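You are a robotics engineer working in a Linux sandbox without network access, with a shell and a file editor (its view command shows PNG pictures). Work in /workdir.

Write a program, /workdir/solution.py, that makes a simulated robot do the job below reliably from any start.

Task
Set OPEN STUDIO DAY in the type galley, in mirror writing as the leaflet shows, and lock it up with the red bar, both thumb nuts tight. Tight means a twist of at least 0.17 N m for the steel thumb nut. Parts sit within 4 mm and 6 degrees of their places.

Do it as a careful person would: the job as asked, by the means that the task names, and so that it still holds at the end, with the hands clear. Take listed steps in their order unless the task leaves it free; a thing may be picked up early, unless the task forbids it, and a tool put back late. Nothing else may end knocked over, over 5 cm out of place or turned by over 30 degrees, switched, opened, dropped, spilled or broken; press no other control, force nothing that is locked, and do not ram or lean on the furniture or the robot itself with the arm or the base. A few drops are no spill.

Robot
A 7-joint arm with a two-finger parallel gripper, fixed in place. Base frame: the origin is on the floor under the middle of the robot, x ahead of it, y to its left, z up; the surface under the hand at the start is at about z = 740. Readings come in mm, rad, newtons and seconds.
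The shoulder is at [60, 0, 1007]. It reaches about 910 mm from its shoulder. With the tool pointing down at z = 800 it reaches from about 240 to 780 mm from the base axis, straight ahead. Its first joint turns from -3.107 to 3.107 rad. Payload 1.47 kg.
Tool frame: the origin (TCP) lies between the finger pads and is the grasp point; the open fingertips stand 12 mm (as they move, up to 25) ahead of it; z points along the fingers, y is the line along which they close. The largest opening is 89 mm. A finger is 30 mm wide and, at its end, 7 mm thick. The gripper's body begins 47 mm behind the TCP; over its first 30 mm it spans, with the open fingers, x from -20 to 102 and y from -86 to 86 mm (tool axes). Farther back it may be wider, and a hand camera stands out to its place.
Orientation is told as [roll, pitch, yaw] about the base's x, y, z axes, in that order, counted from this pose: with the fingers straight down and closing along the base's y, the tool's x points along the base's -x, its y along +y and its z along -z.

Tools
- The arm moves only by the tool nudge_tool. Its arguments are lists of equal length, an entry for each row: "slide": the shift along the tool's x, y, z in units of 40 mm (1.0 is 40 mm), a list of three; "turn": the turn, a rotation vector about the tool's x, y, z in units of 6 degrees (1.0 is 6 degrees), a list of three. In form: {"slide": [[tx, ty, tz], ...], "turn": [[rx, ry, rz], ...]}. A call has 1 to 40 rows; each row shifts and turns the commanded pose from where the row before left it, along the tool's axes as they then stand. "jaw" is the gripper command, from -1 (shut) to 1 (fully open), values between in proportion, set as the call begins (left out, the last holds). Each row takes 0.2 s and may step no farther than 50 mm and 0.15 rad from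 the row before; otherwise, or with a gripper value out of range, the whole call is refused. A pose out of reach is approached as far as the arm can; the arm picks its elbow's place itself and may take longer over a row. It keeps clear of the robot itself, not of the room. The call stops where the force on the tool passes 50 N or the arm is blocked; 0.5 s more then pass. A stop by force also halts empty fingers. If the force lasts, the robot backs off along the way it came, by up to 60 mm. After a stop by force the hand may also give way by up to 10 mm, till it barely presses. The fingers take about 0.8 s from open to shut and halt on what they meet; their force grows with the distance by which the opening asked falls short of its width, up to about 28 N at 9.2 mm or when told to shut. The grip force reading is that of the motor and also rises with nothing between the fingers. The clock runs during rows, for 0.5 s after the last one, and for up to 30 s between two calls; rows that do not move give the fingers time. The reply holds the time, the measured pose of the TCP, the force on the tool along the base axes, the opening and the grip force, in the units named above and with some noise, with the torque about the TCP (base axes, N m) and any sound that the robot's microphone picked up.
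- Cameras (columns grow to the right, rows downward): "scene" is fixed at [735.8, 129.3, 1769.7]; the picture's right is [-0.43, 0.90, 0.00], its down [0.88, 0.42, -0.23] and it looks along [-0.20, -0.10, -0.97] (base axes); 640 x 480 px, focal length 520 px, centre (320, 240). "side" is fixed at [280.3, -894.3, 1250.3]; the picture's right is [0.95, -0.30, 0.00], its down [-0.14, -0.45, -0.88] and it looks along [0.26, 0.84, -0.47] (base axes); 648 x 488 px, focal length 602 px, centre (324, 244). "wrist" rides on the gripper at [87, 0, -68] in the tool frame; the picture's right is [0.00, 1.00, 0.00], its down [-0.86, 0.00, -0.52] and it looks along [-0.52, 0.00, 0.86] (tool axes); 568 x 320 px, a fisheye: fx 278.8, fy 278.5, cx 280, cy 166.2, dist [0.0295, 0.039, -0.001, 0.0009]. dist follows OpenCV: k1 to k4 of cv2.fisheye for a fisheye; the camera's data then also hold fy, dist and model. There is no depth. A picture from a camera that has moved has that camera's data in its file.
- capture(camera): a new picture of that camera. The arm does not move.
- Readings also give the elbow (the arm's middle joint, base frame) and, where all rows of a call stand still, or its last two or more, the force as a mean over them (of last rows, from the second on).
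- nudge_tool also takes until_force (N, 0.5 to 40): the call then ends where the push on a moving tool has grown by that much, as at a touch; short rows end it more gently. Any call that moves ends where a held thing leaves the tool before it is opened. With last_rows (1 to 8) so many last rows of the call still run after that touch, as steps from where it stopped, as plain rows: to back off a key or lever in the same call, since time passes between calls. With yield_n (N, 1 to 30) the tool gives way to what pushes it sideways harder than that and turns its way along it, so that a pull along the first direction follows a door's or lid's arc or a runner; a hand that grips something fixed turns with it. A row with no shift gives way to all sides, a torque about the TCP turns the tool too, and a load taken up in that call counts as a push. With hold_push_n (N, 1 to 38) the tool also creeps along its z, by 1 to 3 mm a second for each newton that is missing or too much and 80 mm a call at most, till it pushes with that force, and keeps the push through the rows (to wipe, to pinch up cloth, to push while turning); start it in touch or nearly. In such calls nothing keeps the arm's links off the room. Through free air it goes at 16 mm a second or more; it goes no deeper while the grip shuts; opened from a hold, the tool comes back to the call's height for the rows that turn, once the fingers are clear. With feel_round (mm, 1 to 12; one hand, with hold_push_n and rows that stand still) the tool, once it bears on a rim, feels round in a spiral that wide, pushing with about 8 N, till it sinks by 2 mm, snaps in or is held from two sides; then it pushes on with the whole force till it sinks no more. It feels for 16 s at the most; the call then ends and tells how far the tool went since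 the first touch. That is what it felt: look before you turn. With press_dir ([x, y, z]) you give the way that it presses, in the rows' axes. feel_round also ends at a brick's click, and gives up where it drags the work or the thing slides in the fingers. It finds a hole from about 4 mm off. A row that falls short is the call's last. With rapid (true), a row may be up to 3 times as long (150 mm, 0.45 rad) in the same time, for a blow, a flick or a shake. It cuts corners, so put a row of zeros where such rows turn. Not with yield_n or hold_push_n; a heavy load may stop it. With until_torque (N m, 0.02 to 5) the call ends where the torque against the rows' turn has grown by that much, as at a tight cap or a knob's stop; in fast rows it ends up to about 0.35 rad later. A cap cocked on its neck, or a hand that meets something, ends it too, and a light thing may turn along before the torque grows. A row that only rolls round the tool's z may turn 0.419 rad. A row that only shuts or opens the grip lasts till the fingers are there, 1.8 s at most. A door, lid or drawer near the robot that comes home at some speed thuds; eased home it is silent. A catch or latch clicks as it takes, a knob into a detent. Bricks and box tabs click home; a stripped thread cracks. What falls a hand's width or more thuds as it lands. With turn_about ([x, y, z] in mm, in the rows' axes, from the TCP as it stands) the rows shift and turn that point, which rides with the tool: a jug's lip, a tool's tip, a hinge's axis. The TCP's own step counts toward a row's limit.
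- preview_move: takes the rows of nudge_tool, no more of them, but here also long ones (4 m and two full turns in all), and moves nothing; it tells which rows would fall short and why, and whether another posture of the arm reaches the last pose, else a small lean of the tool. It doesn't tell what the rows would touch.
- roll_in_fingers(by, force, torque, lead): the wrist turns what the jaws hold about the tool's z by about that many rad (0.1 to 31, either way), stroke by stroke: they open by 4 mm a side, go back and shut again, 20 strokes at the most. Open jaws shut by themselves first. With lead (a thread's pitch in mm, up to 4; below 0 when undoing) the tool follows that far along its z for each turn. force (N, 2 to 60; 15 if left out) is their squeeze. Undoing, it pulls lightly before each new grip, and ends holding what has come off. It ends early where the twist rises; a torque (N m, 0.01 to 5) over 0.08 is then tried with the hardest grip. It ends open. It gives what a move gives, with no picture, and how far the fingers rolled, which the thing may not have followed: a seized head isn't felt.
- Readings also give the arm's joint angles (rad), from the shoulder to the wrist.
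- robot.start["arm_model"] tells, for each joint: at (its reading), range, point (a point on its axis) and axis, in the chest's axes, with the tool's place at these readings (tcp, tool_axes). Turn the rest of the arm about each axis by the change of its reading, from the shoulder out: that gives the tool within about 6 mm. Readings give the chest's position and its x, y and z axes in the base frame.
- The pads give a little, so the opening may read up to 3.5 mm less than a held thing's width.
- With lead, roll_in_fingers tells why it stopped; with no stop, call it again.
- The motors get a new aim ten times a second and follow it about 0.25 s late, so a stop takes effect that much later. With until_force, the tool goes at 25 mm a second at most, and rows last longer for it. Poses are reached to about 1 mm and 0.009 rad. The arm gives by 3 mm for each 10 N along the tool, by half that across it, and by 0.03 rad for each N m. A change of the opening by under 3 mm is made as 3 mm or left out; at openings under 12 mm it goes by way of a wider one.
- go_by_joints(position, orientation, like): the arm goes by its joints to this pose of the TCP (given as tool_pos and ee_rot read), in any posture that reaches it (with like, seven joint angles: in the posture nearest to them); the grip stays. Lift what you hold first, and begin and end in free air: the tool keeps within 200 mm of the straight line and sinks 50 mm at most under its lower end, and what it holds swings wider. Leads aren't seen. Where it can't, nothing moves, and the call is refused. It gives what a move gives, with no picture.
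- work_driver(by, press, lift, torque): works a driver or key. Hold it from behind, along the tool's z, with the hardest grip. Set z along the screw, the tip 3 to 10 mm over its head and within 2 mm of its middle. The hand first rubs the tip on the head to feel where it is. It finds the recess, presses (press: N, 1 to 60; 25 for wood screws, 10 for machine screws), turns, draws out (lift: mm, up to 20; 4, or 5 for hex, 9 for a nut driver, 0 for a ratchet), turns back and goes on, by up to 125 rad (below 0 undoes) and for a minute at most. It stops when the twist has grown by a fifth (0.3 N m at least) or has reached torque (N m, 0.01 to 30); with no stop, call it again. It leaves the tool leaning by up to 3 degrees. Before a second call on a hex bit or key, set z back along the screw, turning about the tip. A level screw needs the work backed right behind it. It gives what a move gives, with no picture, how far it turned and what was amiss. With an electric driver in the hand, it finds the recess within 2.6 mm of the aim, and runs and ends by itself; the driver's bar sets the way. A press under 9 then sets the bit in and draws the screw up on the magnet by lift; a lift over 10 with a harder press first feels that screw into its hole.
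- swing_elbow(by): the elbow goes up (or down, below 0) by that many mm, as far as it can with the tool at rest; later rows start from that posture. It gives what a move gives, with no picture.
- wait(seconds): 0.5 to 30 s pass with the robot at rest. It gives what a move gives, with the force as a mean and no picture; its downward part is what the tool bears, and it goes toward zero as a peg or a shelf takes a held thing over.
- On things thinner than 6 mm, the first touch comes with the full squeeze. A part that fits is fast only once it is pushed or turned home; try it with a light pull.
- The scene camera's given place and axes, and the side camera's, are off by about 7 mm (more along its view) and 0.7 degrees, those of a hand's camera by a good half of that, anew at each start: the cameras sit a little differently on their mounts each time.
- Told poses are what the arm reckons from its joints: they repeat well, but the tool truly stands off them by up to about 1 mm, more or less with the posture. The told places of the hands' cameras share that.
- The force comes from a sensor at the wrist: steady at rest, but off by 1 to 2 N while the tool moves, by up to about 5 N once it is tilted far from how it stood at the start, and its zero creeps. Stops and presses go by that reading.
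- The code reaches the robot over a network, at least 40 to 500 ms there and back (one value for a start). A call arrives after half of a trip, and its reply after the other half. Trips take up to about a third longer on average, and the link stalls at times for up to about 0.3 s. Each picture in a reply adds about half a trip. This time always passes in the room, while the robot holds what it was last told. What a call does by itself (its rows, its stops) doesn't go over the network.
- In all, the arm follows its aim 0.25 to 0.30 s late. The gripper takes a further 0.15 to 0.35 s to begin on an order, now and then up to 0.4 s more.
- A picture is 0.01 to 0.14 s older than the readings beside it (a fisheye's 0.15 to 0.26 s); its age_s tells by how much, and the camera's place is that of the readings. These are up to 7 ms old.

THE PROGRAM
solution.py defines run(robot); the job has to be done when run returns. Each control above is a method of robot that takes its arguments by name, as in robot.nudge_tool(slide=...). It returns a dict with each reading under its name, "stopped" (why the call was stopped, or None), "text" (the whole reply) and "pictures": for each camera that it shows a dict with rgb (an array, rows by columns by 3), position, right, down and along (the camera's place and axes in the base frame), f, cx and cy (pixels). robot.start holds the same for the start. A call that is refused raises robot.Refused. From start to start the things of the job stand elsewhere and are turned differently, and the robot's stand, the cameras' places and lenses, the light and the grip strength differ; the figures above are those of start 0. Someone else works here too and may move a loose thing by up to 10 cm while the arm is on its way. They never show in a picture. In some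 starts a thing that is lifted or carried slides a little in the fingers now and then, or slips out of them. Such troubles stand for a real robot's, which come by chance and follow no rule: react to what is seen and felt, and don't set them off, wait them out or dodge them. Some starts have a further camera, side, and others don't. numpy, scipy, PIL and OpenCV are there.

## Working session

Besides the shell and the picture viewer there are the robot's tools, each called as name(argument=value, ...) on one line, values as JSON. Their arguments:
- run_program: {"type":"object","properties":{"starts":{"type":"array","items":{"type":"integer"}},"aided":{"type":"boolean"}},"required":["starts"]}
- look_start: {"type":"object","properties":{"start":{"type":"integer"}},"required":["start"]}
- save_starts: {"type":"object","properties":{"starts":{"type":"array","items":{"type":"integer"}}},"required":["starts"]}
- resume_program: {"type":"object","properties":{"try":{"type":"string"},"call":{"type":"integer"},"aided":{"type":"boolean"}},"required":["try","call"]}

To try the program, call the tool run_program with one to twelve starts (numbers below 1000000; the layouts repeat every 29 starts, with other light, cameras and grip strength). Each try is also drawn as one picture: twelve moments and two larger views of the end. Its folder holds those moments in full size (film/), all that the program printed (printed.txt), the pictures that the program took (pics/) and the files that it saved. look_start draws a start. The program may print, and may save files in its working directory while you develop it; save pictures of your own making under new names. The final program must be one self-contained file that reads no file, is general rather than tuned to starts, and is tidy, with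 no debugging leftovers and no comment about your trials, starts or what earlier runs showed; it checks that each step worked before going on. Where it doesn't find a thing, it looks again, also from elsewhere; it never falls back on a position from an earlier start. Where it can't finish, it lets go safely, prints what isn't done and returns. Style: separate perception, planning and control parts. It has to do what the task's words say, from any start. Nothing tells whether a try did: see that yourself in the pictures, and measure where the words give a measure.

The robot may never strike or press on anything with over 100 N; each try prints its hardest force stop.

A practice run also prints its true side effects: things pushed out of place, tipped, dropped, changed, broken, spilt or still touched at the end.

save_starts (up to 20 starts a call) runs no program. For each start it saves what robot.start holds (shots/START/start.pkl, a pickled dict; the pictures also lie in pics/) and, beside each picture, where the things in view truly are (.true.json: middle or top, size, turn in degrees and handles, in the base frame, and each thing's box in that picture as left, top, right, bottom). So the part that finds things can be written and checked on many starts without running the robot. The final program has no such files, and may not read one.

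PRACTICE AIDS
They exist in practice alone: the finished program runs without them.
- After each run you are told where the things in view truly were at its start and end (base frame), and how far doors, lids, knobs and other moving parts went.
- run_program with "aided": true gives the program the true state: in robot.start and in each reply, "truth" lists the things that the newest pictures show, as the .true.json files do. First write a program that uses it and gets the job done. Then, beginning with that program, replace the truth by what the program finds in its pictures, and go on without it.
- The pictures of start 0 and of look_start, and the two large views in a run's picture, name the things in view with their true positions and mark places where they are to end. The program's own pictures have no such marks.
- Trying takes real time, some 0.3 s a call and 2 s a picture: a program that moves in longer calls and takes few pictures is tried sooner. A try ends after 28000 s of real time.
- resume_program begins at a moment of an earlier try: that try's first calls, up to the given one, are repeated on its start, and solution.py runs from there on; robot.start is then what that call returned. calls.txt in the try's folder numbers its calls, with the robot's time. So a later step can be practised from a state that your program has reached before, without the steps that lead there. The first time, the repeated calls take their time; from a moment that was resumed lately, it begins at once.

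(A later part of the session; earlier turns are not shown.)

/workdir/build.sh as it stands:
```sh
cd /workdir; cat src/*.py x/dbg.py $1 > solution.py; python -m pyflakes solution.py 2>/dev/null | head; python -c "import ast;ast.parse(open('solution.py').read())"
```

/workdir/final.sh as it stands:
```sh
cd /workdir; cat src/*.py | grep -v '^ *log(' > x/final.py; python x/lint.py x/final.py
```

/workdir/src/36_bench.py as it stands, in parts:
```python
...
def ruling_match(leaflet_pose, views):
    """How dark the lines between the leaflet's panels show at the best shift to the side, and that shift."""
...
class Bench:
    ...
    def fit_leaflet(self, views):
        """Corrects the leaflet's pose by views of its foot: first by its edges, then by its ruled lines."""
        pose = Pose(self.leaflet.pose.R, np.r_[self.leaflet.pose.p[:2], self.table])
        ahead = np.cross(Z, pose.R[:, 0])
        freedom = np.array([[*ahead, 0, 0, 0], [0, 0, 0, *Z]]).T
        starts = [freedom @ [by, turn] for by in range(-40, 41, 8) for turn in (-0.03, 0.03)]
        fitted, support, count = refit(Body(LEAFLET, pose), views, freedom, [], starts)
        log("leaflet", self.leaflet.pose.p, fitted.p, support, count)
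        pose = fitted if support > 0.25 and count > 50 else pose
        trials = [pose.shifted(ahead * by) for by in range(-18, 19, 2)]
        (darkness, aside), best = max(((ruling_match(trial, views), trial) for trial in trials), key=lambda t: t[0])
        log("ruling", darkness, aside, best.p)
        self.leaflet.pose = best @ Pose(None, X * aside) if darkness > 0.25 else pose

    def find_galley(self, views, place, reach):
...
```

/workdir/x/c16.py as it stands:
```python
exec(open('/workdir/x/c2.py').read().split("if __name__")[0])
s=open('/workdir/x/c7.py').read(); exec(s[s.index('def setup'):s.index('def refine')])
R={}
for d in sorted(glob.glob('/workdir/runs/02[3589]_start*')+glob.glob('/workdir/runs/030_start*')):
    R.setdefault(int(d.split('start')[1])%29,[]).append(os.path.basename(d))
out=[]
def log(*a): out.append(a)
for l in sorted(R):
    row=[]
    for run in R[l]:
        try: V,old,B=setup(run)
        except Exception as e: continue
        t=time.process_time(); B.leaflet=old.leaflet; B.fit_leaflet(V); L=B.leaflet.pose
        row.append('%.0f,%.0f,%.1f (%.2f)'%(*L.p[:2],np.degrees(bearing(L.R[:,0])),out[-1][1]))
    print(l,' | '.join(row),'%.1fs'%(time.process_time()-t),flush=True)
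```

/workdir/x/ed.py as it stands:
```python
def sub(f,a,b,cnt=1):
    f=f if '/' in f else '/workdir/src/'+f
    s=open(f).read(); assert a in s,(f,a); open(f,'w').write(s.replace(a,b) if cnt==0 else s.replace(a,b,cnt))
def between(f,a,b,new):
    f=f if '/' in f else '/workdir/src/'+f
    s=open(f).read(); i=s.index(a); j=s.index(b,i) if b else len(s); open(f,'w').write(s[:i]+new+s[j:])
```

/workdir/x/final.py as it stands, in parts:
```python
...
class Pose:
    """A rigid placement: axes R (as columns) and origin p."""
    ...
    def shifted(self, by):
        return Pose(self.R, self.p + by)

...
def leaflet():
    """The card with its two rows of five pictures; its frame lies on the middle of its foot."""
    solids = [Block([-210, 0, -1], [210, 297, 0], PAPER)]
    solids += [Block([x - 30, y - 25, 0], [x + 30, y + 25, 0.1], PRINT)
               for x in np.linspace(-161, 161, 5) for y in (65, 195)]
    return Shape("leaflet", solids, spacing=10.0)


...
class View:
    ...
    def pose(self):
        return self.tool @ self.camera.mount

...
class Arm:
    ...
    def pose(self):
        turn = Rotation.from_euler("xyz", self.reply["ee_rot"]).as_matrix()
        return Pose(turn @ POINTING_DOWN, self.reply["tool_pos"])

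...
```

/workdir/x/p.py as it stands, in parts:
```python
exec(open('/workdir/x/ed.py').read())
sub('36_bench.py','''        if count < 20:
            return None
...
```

```bash
cd /workdir && cat src/56_job.py; wc -l runs/034_start248/calls.txt; tail -5 runs/034_start248/calls.txt | cut -c1-200; ls runs/034_start248/pics | tail -60 | tr '\n' ' '
```

```text
# =============================================================================
# Control: the job
# =============================================================================

MOST_STEPS_PER_SLOT, MOST_SEARCHES = 24, 3
PLACE_TOLERANCE, ANGLE_TOLERANCE = 4.0, math.radians(6)


class Job:
    """Fills the slots in the leaflet's order, always going by what is seen now."""

    def __init__(self, robot):
        self.robot, self.arm, self.bench = robot, Arm(robot), Bench()
        self.scout = Scout(robot, self.arm, self.bench)
        self.planner, self.hand = self.scout.planner, Hand(self.arm, self.scout)
        self.pushes, self.searches = collections.Counter(), collections.Counter()
        self.setback = self.laid = None

    def run(self):
        try:
            if any(self.attempt(self.scout.survey, sweep) for sweep in (SURVEY, NEAR_SURVEY, SURVEY)):
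                self.work()
        finally:
            self.stand_clear()
            self.report()

    def attempt(self, step, *arguments):
        """Takes a step. False if it met a setback, which is then kept for the recovery."""
        self.setback = None
        try:
            step(*arguments)
        except (Setback, self.robot.Refused) as trouble:
            print(f"Setback: {trouble}.")
            self.setback = trouble
        return self.setback is None

    def open_slots(self):
        """The slots that are empty or, for the nuts, not yet tight."""
        done = [part.slot for part in self.bench.set_parts if part.home or part.shape is not NUT]
        return [slot for slot in SLOTS if slot not in done]

    def work(self):
        steps, checked = collections.Counter(), False
        while self.setback or self.open_slots() or not checked:
            slot = next(iter(self.open_slots()), None)
            steps[slot] += 1
            if steps[slot] > MOST_STEPS_PER_SLOT or self.searches[slot] > MOST_SEARCHES:
                return
            if self.setback:
                self.attempt(self.recover, getattr(self.setback, "place", None))
            elif slot:
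                self.attempt(self.advance, slot)
            else:
                checked = self.attempt(self.scout.check_forme, 2) and not self.open_slots()

    def recover(self, place):
        if self.hand.part:
            self.hand.let_go()
        if place is not None:
            self.scout.search(place)

    def advance(self, slot):
        """Takes one step toward filling a slot."""
        bench = self.bench
        strays = bench.strays()
        if not strays and slot.shape is not REGLET and self.slack_parts(slot):
            return self.close_up(self.slack_parts(slot))
        if slot not in bench.empty_slots:
            return self.hand.tighten(next(part for part in bench.parts if part.slot is slot))
        loose = [part for part in bench.parts if part.shape is slot.shape and not part.slot]
        if not loose and not strays:
            self.searches[slot] += 1
            return self.scout.search(bench.galley.pose.p)
        part = max(loose or strays,
                   key=lambda part: (part in strays, self.was_laid(part), bench.frame.local(part.pose.p)[1]))
        first = next((stray for stray in strays if stray is not part), part)
        first = self.planner.burden(first) or first
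        if first.doubtful:
            return self.scout.inspect(first)
        plan = self.planner.setting(part, slot) if first is part and part in loose else None
        log("== slot", SLOTS.index(slot), first.name, first.pose.p, plan and plan.cost)
        if plan:
            self.set(plan, slot)
        else:
            self.rearrange(first)

    def was_laid(self, part):
        """Whether a part is the one that was last laid ready."""
        return self.laid is not None and length(part.pose.p - self.laid) < 50

    def set(self, plan, slot):
        turn = self.bench.galley.pose.R.T @ plan.goal.R
        self.hand.take(plan.part, plan.grip)
        if slot.shape is NUT:
            self.hand.set_nut(slot)
        elif slot.shape is BAR:
            self.hand.set_bar(slot, turn)
            self.scout.check_forme(2)
            plan.part.home = plan.part.slot is slot
        else:
            self.hand.set_type(slot, turn)

    def rearrange(self, part):
        """Rights a part, or brings it to a free place, or else clears a neighbour away from it."""
        planner, wrong = self.planner, wrongness(part.shape, upper_face(part.pose.R))
        log("== rearrange", part.name, part.pose.p, wrong, part.flat)
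        tipping = planner.tipping(part) if wrong and part.flat and part.shape in (REGLET, BAR) else None
        relayings = (planner.relaying(part, righting) for righting in ([1, 0] if wrong else [0]))
        clearings = (planner.relaying(other, 0) for other in planner.blockers(part))
        plan = next(filter(None, itertools.chain([tipping], relayings, clearings)), None)
        if plan is None:
            self.bench.parts.remove(part)
            raise Setback(f"found no grip on the {part.name}", part.pose.p)
        self.hand.take(plan.part, plan.grip)
        self.laid = plan.goal.p if plan.part is part else None
        (self.hand.tip_over if tipping else self.hand.lay_down)(plan.goal)

    def slack_parts(self, slot):
        """The parts of the line before a slot that have yet to be pushed up to the head."""
        return [part for part in self.bench.set_parts
                if part.slot.line == slot.line - 1 < len(FORME) and not part.home and not self.bench.is_enclosed(part)]

    def close_up(self, parts):
        """Pushes parts home; one that stops at the same place time and again is as far as it goes."""
        for part in parts:
            short = self.hand.close_up(part)
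            part.home = short < 1.8 + 0.5 * self.pushes[part.slot]
            self.pushes[part.slot] += 1
        self.scout.check_forme()

    def stand_clear(self):
        if self.hand.part:
            self.attempt(self.hand.let_go)
        rise = np.clip(self.bench.table + 200 - self.arm.aim.p[2], 0, 120)
        self.attempt(self.arm.move, self.arm.aim.shifted(Z * rise))

    def report(self):
        faults = [f"the {slot.shape.name} of line {slot.line + 1} is not set" for slot in self.bench.empty_slots]
        for part in self.bench.set_parts:
            shift, angle = self.bench.offset(part)
            if length(shift) > PLACE_TOLERANCE or angle > ANGLE_TOLERANCE:
                faults.append(f"the {part.name} of line {part.slot.line + 1} is {length(shift):.0f} mm off its place")
            if part.shape is NUT and not part.home:
                faults.append("a thumb nut is not tight")
        print("Not done: " + "; ".join(faults) + "." if faults else "The forme is set and locked up.")


def run(robot):
    Job(robot).run()


935 runs/034_start248/calls.txt
931 1795.8 s nudge_tool
932 1796.0 s capture
933 1801.3 s nudge_tool
934 1801.4 s capture
935 1802.9 s nudge_tool
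740_wrist.json 740_wrist.png 749_wrist.json 749_wrist.png 757_wrist.json 757_wrist.png 762_wrist.json 762_wrist.png 767_wrist.json 767_wrist.png 772_wrist.json 772_wrist.png 777_wrist.json 777_wrist.png 788_wrist.json 788_wrist.png 798_wrist.json 798_wrist.png 806_wrist.json 806_wrist.png 808_wrist.json 808_wrist.png 810_wrist.json 810_wrist.png 813_wrist.json 813_wrist.png 820_wrist.json 820_wrist.png 825_wrist.json 825_wrist.png 830_wrist.json 830_wrist.png 839_wrist.json 839_wrist.png 846_wrist.json 846_wrist.png 861_wrist.json 861_wrist.png 863_wrist.json 863_wrist.png 866_wrist.json 866_wrist.png 873_wrist.json 873_wrist.png 879_wrist.json 879_wrist.png 883_wrist.json 883_wrist.png 931_wrist.json 931_wrist.png 940_wrist.json 940_wrist.png 944_wrist.json 944_wrist.png 949_wrist.json 949_wrist.png 996_wrist.json 996_wrist.png 998_wrist.json 998_wrist.png 
```

```bash
cd /workdir && bash build.sh
```

```text
(no output)
```

run_program(starts=[243,248])

```text
start 243: the program ran to its end; ended at 1814 s after 773 calls; force stops 0; side effects: none; picture: runs/036_start243/film.png
truly, at the start (base frame, mm): type galley middle [568.0, -62.0, 753.0], turned -176.0 degrees; wood letter o sort middle [695.0, 115.0, 761.0], turned 78.0 degrees; wood letter p sort middle [514.0, 284.0, 761.0], turned -138.0 degrees; wood letter e sort middle [755.0, 147.0, 761.0], turned -173.0 degrees; wood letter n sort middle [583.0, 119.0, 761.0], turned 10.0 degrees; narrow spacing quad middle [673.0, -205.0, 757.0], turned -6.0 degrees; wood reglet middle [492.0, 165.0, 757.0], turned -79.0 degrees; wood letter s sort middle [637.0, 347.0, 761.0], turned -6.0 degrees; wood letter t sort middle [644.0, 167.0, 761.0], turned -174.0 degrees; wood letter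 u sort middle [570.0, 396.0, 757.0], turned 87.0 degrees; wood letter d sort middle [692.0, 363.0, 761.0], turned 126.0 degrees; wood letter i sort middle [764.0, -412.0, 761.0], turned 157.0 degrees; wood letter o sort middle [727.0, -217.0, 761.0], turned 4.0 degrees; wood reglet middle [589.0, -266.0, 757.0], turned 97.0 degrees; wood letter d sort middle [833.0, -304.0, 752.0], turned 60.0 degrees; wood letter a sort middle [668.0, 278.0, 761.0], turned -94.0 degrees
truly, at the end (base frame, mm): type galley middle [567.0, -63.0, 753.0], turned -176.0 degrees; wood letter o sort middle [507.0, -129.0, 758.0], turned 4.0 degrees; wood letter p sort middle [537.0, -127.0, 758.0], turned -176.0 degrees; wood letter e sort middle [562.0, -125.0, 758.0], turned -176.0 degrees; wood letter n sort middle [591.0, -124.0, 758.0], turned 4.0 degrees; narrow spacing quad middle [628.0, -121.0, 754.0], turned 4.0 degrees; wood reglet middle [569.0, -99.0, 754.0], turned -176.0 degrees; wood letter s sort middle [502.0, -77.0, 758.0], turned 4.0 degrees; wood letter t sort middle [529.0, -75.0, 758.0], turned -176.0 degrees; wood letter u sort middle [556.0, -73.0, 758.0], turned -176.0 degrees; wood letter d sort middle [585.0, -71.0, 758.0], turned -176.0 degrees; wood letter i sort middle [607.0, -70.0, 758.0], turned -176.0 degrees; wood letter o sort middle [630.0, -68.0, 758.0], turned 4.0 degrees; wood reglet middle [566.0, -46.0, 754.0], turned -176.0 degrees; wood letter d sort middle [499.0, -24.0, 758.0], turned -176.0 degrees; wood letter a sort middle [531.0, -22.0, 758.0], turned -176.0 degrees
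Setback: the nut has tipped in the fingers.
The forme is set and locked up.

start 248: the program ran to its end; ended at 1433 s after 703 calls; force stops 0; side effects: none; picture: runs/036_start248/film.png
truly, at the start (base frame, mm): type galley middle [626.0, -105.0, 753.0], turned -90.0 degrees; wood letter o sort middle [653.0, 101.0, 761.0], turned 28.0 degrees; wood letter p sort middle [658.0, 264.0, 761.0], turned -7.0 degrees; wood letter e sort middle [489.0, 174.0, 761.0], turned -11.0 degrees; wood letter n sort middle [524.0, 66.0, 761.0], turned -117.0 degrees; narrow spacing quad middle [615.0, -281.0, 757.0], turned -87.0 degrees; wood reglet middle [436.0, 65.0, 757.0], turned 114.0 degrees; wood letter s sort middle [534.0, 289.0, 761.0], turned 69.0 degrees; wood letter t sort middle [587.0, 89.0, 761.0], turned 64.0 degrees; wood letter u sort middle [607.0, 159.0, 761.0], turned -92.0 degrees; wood letter d sort middle [735.0, 284.0, 758.0], turned -135.0 degrees; wood letter i sort middle [751.0, -472.0, 747.0], turned -73.0 degrees; wood letter o sort middle [700.0, -343.0, 761.0], turned -179.0 degrees; wood reglet middle [517.0, -356.0, 757.0], turned 95.0 degrees; wood letter d sort middle [762.0, -289.0, 752.0], turned 19.0 degrees; wood letter a sort middle [443.0, 317.0, 761.0], turned 89.0 degrees
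truly, at the end (base frame, mm): type galley middle [627.0, -105.0, 753.0], turned -90.0 degrees; wood letter o sort middle [690.0, -169.0, 758.0], turned 90.0 degrees; wood letter p sort middle [690.0, -139.0, 758.0], turned -90.0 degrees; wood letter e sort middle [689.0, -114.0, 758.0], turned -90.0 degrees; wood letter n sort middle [689.0, -85.0, 758.0], turned -90.0 degrees; narrow spacing quad middle [689.0, -47.0, 754.0], turned -90.0 degrees; wood reglet middle [663.0, -105.0, 754.0], turned 90.0 degrees; wood letter s sort middle [637.0, -171.0, 758.0], turned 90.0 degrees; wood letter t sort middle [637.0, -144.0, 758.0], turned -90.0 degrees; wood letter u sort middle [637.0, -117.0, 758.0], turned -90.0 degrees; wood letter d sort middle [636.0, -87.0, 758.0], turned -90.0 degrees; wood letter i sort middle [636.0, -65.0, 758.0], turned -90.0 degrees; wood letter o sort middle [636.0, -42.0, 758.0], turned -90.0 degrees; wood reglet middle [610.0, -105.0, 754.0], turned 90.0 degrees; wood letter d sort middle [584.0, -170.0, 758.0], turned -90.0 degrees; wood letter a sort middle [584.0, -138.0, 758.0], turned -90.0 degrees
The forme is set and locked up.
```

```bash
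cd /workdir && grep -E "ruling|leaflet|rearrange|gripped D|thread|room|red bar" runs/036_start243/log.txt | grep -vE "confirm" | tail -22 | cut -c1-200; echo; grep -E "ruling|thread|red bar" runs/036_start248/log.txt | grep -v confirm | cut -c1-200; echo; grep -E "nut" runs/036_start243/log.txt | grep -v confirm | cut -c1-220; echo; for d in runs/02[589]_* runs/030_*; do echo -n "$(grep -c thread $d/log.txt) "; done; awk '$1>=560 && $1<=830' runs/034_start248/calls.txt | grep capture | awk '{printf "%s(%s) ",$1,$2}'
```

```text
288 563 gripped D 40.00 40.00 [-0.010 -0.060 0.040] [-4.15 0.35 23.52]
292 571 room 2.51 2.51
300 585 == rearrange I [763.02 -412.31 760.78] 0 True
331 648 room 1.07 1.20
354 689 room 0.97 1.20
372 721 room 3.33 3.33
399 774 == rearrange D [832.15 -305.47 751.78] 0 True
406 786 gripped D 30.00 30.00 [0.120 0.41 0.110] [-0.111 18.63 23.22]
431 846 gripped D 40.00 40.00 [-0.27 -0.110 0.010] [-4.66 0.35 23.82]
435 855 room 2.32 2.32
453 886 room 3.49 3.49
471 922 room 2.01 2.01
489 955 room 3.09 3.09
529 1035 == slot 17 red bar [480.87 -302.74 756.13] 2.92
535 1048 gripped red bar 20.00 20.00 [-0.190 -0.33 -0.070] [-36.03 -0.048 24.97]
539 1054 held red bar 0.68 slid 0.69 78.00 [-0.181 -0.000 1.40] [-0.000 0.010 0.002]
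539 1054 room 1.54 1.54
548 1068 thread 10.19 [-0.54 -0.092 10.19] None
567 1103 room 9.23 9.23
610 1190 room 8.94 8.94
671 1464 == rearrange nut [717.48 -345.94 759.13] 0 True
704 1542 room 12.00 12.00

25 31 ruling 0.64 -2 [775.99 -34.35 740.21]
530 962 == slot 17 red bar [467.14 -358.78 756.17] 2.89
536 973 gripped red bar 20.10 20.00 [-0.24 -0.20 0.37] [35.65 -0.57 24.93]
540 978 held red bar 0.68 slid 0.70 76.00 [-0.199 -0.000 -0.48] [0.000 -0.006 -0.000]
543 983 thread 14.49 [0.115 0.35 14.49] TOUCH
545 984 held red bar 0.66 slid 0.68 76.00 [-0.154 0.000 -0.24] [0.000 -0.008 0.000]
554 995 thread 19.44 [0.38 0.27 19.44] TOUCH
556 997 held red bar 0.68 slid 0.69 74.00 [-0.151 0.000 -0.32] [-0.000 -0.008 -0.000]
565 1008 thread 21.57 [0.58 1.15 21.57] TOUCH
567 1008 held red bar 0.75 slid 0.77 74.00 [-0.069 -0.000 0.155] [-0.000 -0.002 -0.000]
576 1020 thread 10.66 [-0.80 -0.38 10.66] None

555 1081 == slot 18 nut [488.87 334.05 759.13] 0.87
561 1094 gripped nut 24.40 24.80 [-0.41 -0.61 -0.23] [0.56 0.25 27.17]
567 1103 held nut 0.69 slid 0.69 63.00 [0.045 -0.000 0.32] [-0.000 0.010 0.000]
574 1113 nut down 21.29 [0.23 -0.27 7.59] [0.33 0.52 27.48] TOUCH
575 1113 held nut 0.179 slid 0.38 61.00 [0.125 0.000 -2.31] [-0.000 -0.149 0.000]
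575 1113 held nut 0.38 slid 0.77 55.00 [-4.46 -0.000 0.38] [0.002 -0.33 0.035]
576 1117 PRINT Setback: the nut has tipped in the fingers.
582 1125 held nut 0.47 slid 0.49 57.00 [0.060 0.000 -0.24] [-0.000 -0.024 -0.000]
595 1150 == slot 18 nut [523.22 155.95 759.13] 0.85
604 1181 gripped nut 24.80 24.80 [-0.160 -0.21 0.170] [-0.41 0.77 26.97]
610 1190 held nut 0.76 slid 0.76 64.00 [-0.014 -0.000 0.26] [0.000 0.011 0.000]
615 1196 nut down 20.07 [-0.047 -0.107 6.37] [-0.45 0.45 27.20] TOUCH
616 1196 held nut 0.79 slid 0.80 64.00 [0.087 0.000 0.78] [0.000 0.011 0.000]
671 1464 == slot 19 nut [717.48 -345.94 759.13] None
671 1464 == rearrange nut [717.48 -345.94 759.13] 0 True
677 1477 gripped nut 24.80 24.80 [-0.050 -0.28 0.000] [2.99 -3.34 25.17]
681 1484 held nut 0.78 slid 0.77 55.00 [-0.033 0.000 0.23] [0.000 0.006 -0.000]
692 1507 == slot 19 nut [555.34 -256.73 759.13] 0.86
698 1530 gripped nut 24.80 24.80 [-0.29 -0.080 -0.21] [0.33 -0.059 27.07]
704 1542 held nut 0.79 slid 0.79 64.00 [-0.013 -0.000 0.38] [-0.000 0.006 -0.000]
711 1552 nut down 20.67 [-0.55 -0.35 6.97] [0.22 -0.059 27.41] TOUCH
712 1552 held nut 0.81 slid 0.81 63.00 [0.120 -0.000 1.10] [0.000 -0.002 0.000]

1 1 2 0 1 4 1 1 1 1 1 1 0 0 0 1 2 5 0 1 0 1 5 1 1 1 1 0 4 1 1 5 1 1 1 5 5 1 1 1 1 1 562(997.1) 573(1009.2) 584(1021.5) 591(1030.4) 596(1036.5) 601(1041.9) 608(1049.6) 613(1055.0) 624(1067.0) 629(1073.2) 637(1086.1) 644(1097.1) 646(1101.9) 648(1107.1) 651(1115.2) 658(1126.0) 669(1138.8) 678(1149.6) 685(1157.2) 694(1168.2) 701(1176.5) 706(1182.6) 711(1187.9) 716(1193.3) 721(1199.6) 732(1212.6) 742(1229.1) 749(1239.4) 751(1244.2) 753(1249.5) 756(1257.4) 763(1268.5) 768(1274.6) 773(1279.9) 782(1289.7) 789(1298.2) 803(1317.7) 805(1323.1) 808(1327.9) 815(1340.7) 821(1346.8) 825(1361.6) 
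```

```bash
cd /workdir && cat > /tmp/e.py <<'E'
exec(open('/workdir/x/ed.py').read())
sub('36_bench.py','''        trials = [pose.shifted(ahead * by) for by in range(-18, 19, 2)]
        (darkness, aside), best = max(((ruling_match(trial, views), trial) for trial in trials), key=lambda t: t[0])
        log("ruling", darkness, aside, best.p)
        self.leaflet.pose = best @ Pose(None, X * aside) if darkness > 0.25 else pose
''','''        darkness, aside, by = max((*ruling_match(pose.shifted(ahead * by), views), by) for by in range(-18, 19, 2))
        log("ruling", darkness, aside, by)
        self.leaflet.pose = pose.shifted(ahead * by + pose.R[:, 0] * aside) if darkness > 0.25 else pose
''')
E
python /tmp/e.py && python x/c16.py | head -4 && bash final.sh && cp x/final.py solution.py && cp x/final.py x/final_v2.py && diff x/final_v1.py solution.py; grep -nE "open\(|pickle|log\(|truth|import" solution.py
```

```text
0 779,-72,-87.2 (0.50) | 782,-72,-87.2 (0.50) 1.2s
1 730,-139,-89.9 (0.61) | 731,-138,-90.0 (0.57) 1.3s
2 623,369,-44.9 (0.91) | 626,378,-44.2 (1.42) | 622,370,-44.8 (0.79) | 622,370,-44.9 (1.10) 1.7s
3 729,-88,-89.9 (0.64) | 731,-88,-90.1 (0.60) | 731,-87,-89.6 (0.58) 1.4s
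unused local edges spacing
write-only attributes set()
2713 lines; over 120: 0 over 130: 0
349c349
< LEAFLET_LEAN = math.radians(60)
---
> LEAFLET_LEAN, LEAFLET_LINES = math.radians(60), range(-205, 206, 82)
990a991,1001
> def ruling_match(leaflet_pose, views):
>     """How dark the lines between the leaflet's panels show at the best shift to the side, and that shift."""
>     across, shifts = np.arange(-260, 261), np.arange(-40, 41)
>     strip = leaflet_pose(np.stack(np.meshgrid(across, range(14, 29, 2), [0]), -1)[:, :, 0])
>     darkness = np.zeros(len(across))
>     for view in views:
>         grey, shown = np.log(sample(view.colour, view.project(strip)) @ LUMA + 10).mean(0), view.shows(strip).all(0)
>         darkness[5:-5] += np.clip(np.minimum(grey[:-10], grey[10:]) - grey[5:-5], 0, 0.1) * (shown[:-10] & shown[10:])
>     return max(zip(sum(darkness[line + shifts - across[0]] for line in LEAFLET_LINES), shifts))
> 
> 
1094c1105
<         """Corrects the leaflet's distance and turn by views of its foot."""
---
>         """Corrects the leaflet's pose by views of its foot: first by its edges, then by its ruled lines."""
1096c1107,1108
<         freedom = np.array([[*np.cross(Z, pose.R[:, 0]), 0, 0, 0], [0, 0, 0, *Z]]).T
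---
>         ahead = np.cross(Z, pose.R[:, 0])
>         freedom = np.array([[*ahead, 0, 0, 0], [0, 0, 0, *Z]]).T
1098,1100c1110,1113
<         pose, support, count = refit(Body(LEAFLET, pose), views, freedom, [], starts)
<         if support > 0.25 and count > 50:
<             self.leaflet.pose = pose
---
>         fitted, support, count = refit(Body(LEAFLET, pose), views, freedom, [], starts)
>         pose = fitted if support > 0.25 and count > 50 else pose
>         darkness, aside, by = max((*ruling_match(pose.shifted(ahead * by), views), by) for by in range(-18, 19, 2))
>         self.leaflet.pose = pose.shifted(ahead * by + pose.R[:, 0] * aside) if darkness > 0.25 else pose
1605c1618
< LEAFLET_ROOM = Shape("leaflet", [Block([-240, -8, -70], [240, 305, 11])])
---
> LEAFLET_ROOM = Shape("leaflet", [Block([-214, -8, -75], [214, 305, 5])])
7:import collections
8:import contextlib
9:import functools
10:import itertools
11:import math
12:from dataclasses import dataclass, field, replace
14:import cv2
15:import numpy as np
16:from scipy.optimize import linear_sum_assignment
17:from scipy.spatial.transform import Rotation
511:    logs = np.log(colour + 6)
759:    brightness = np.log(np.percentile([view.colour @ LUMA for view in views], 80, 0).astype(np.float32) + 10)
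842:    logs = blur(np.log(colour + 25), sigma)
997:        grey, shown = np.log(sample(view.colour, view.project(strip)) @ LUMA + 10).mean(0), view.shows(strip).all(0)
Traceback (most recent call last):
  File "/workdir/x/c16.py", line 15, in <module>
    print(l,' | '.join(row),'%.1fs'%(time.process_time()-t),flush=True)
    ~~~~~^^^^^^^^^^^^^^^^^^^^^^^^^^^^^^^^^^^^^^^^^^^^^^^^^^^^^^^^^^^^^^
BrokenPipeError: [Errno 32] Broken pipe
Exception ignored on flushing sys.stdout:
BrokenPipeError: [Errno 32] Broken pipe
```

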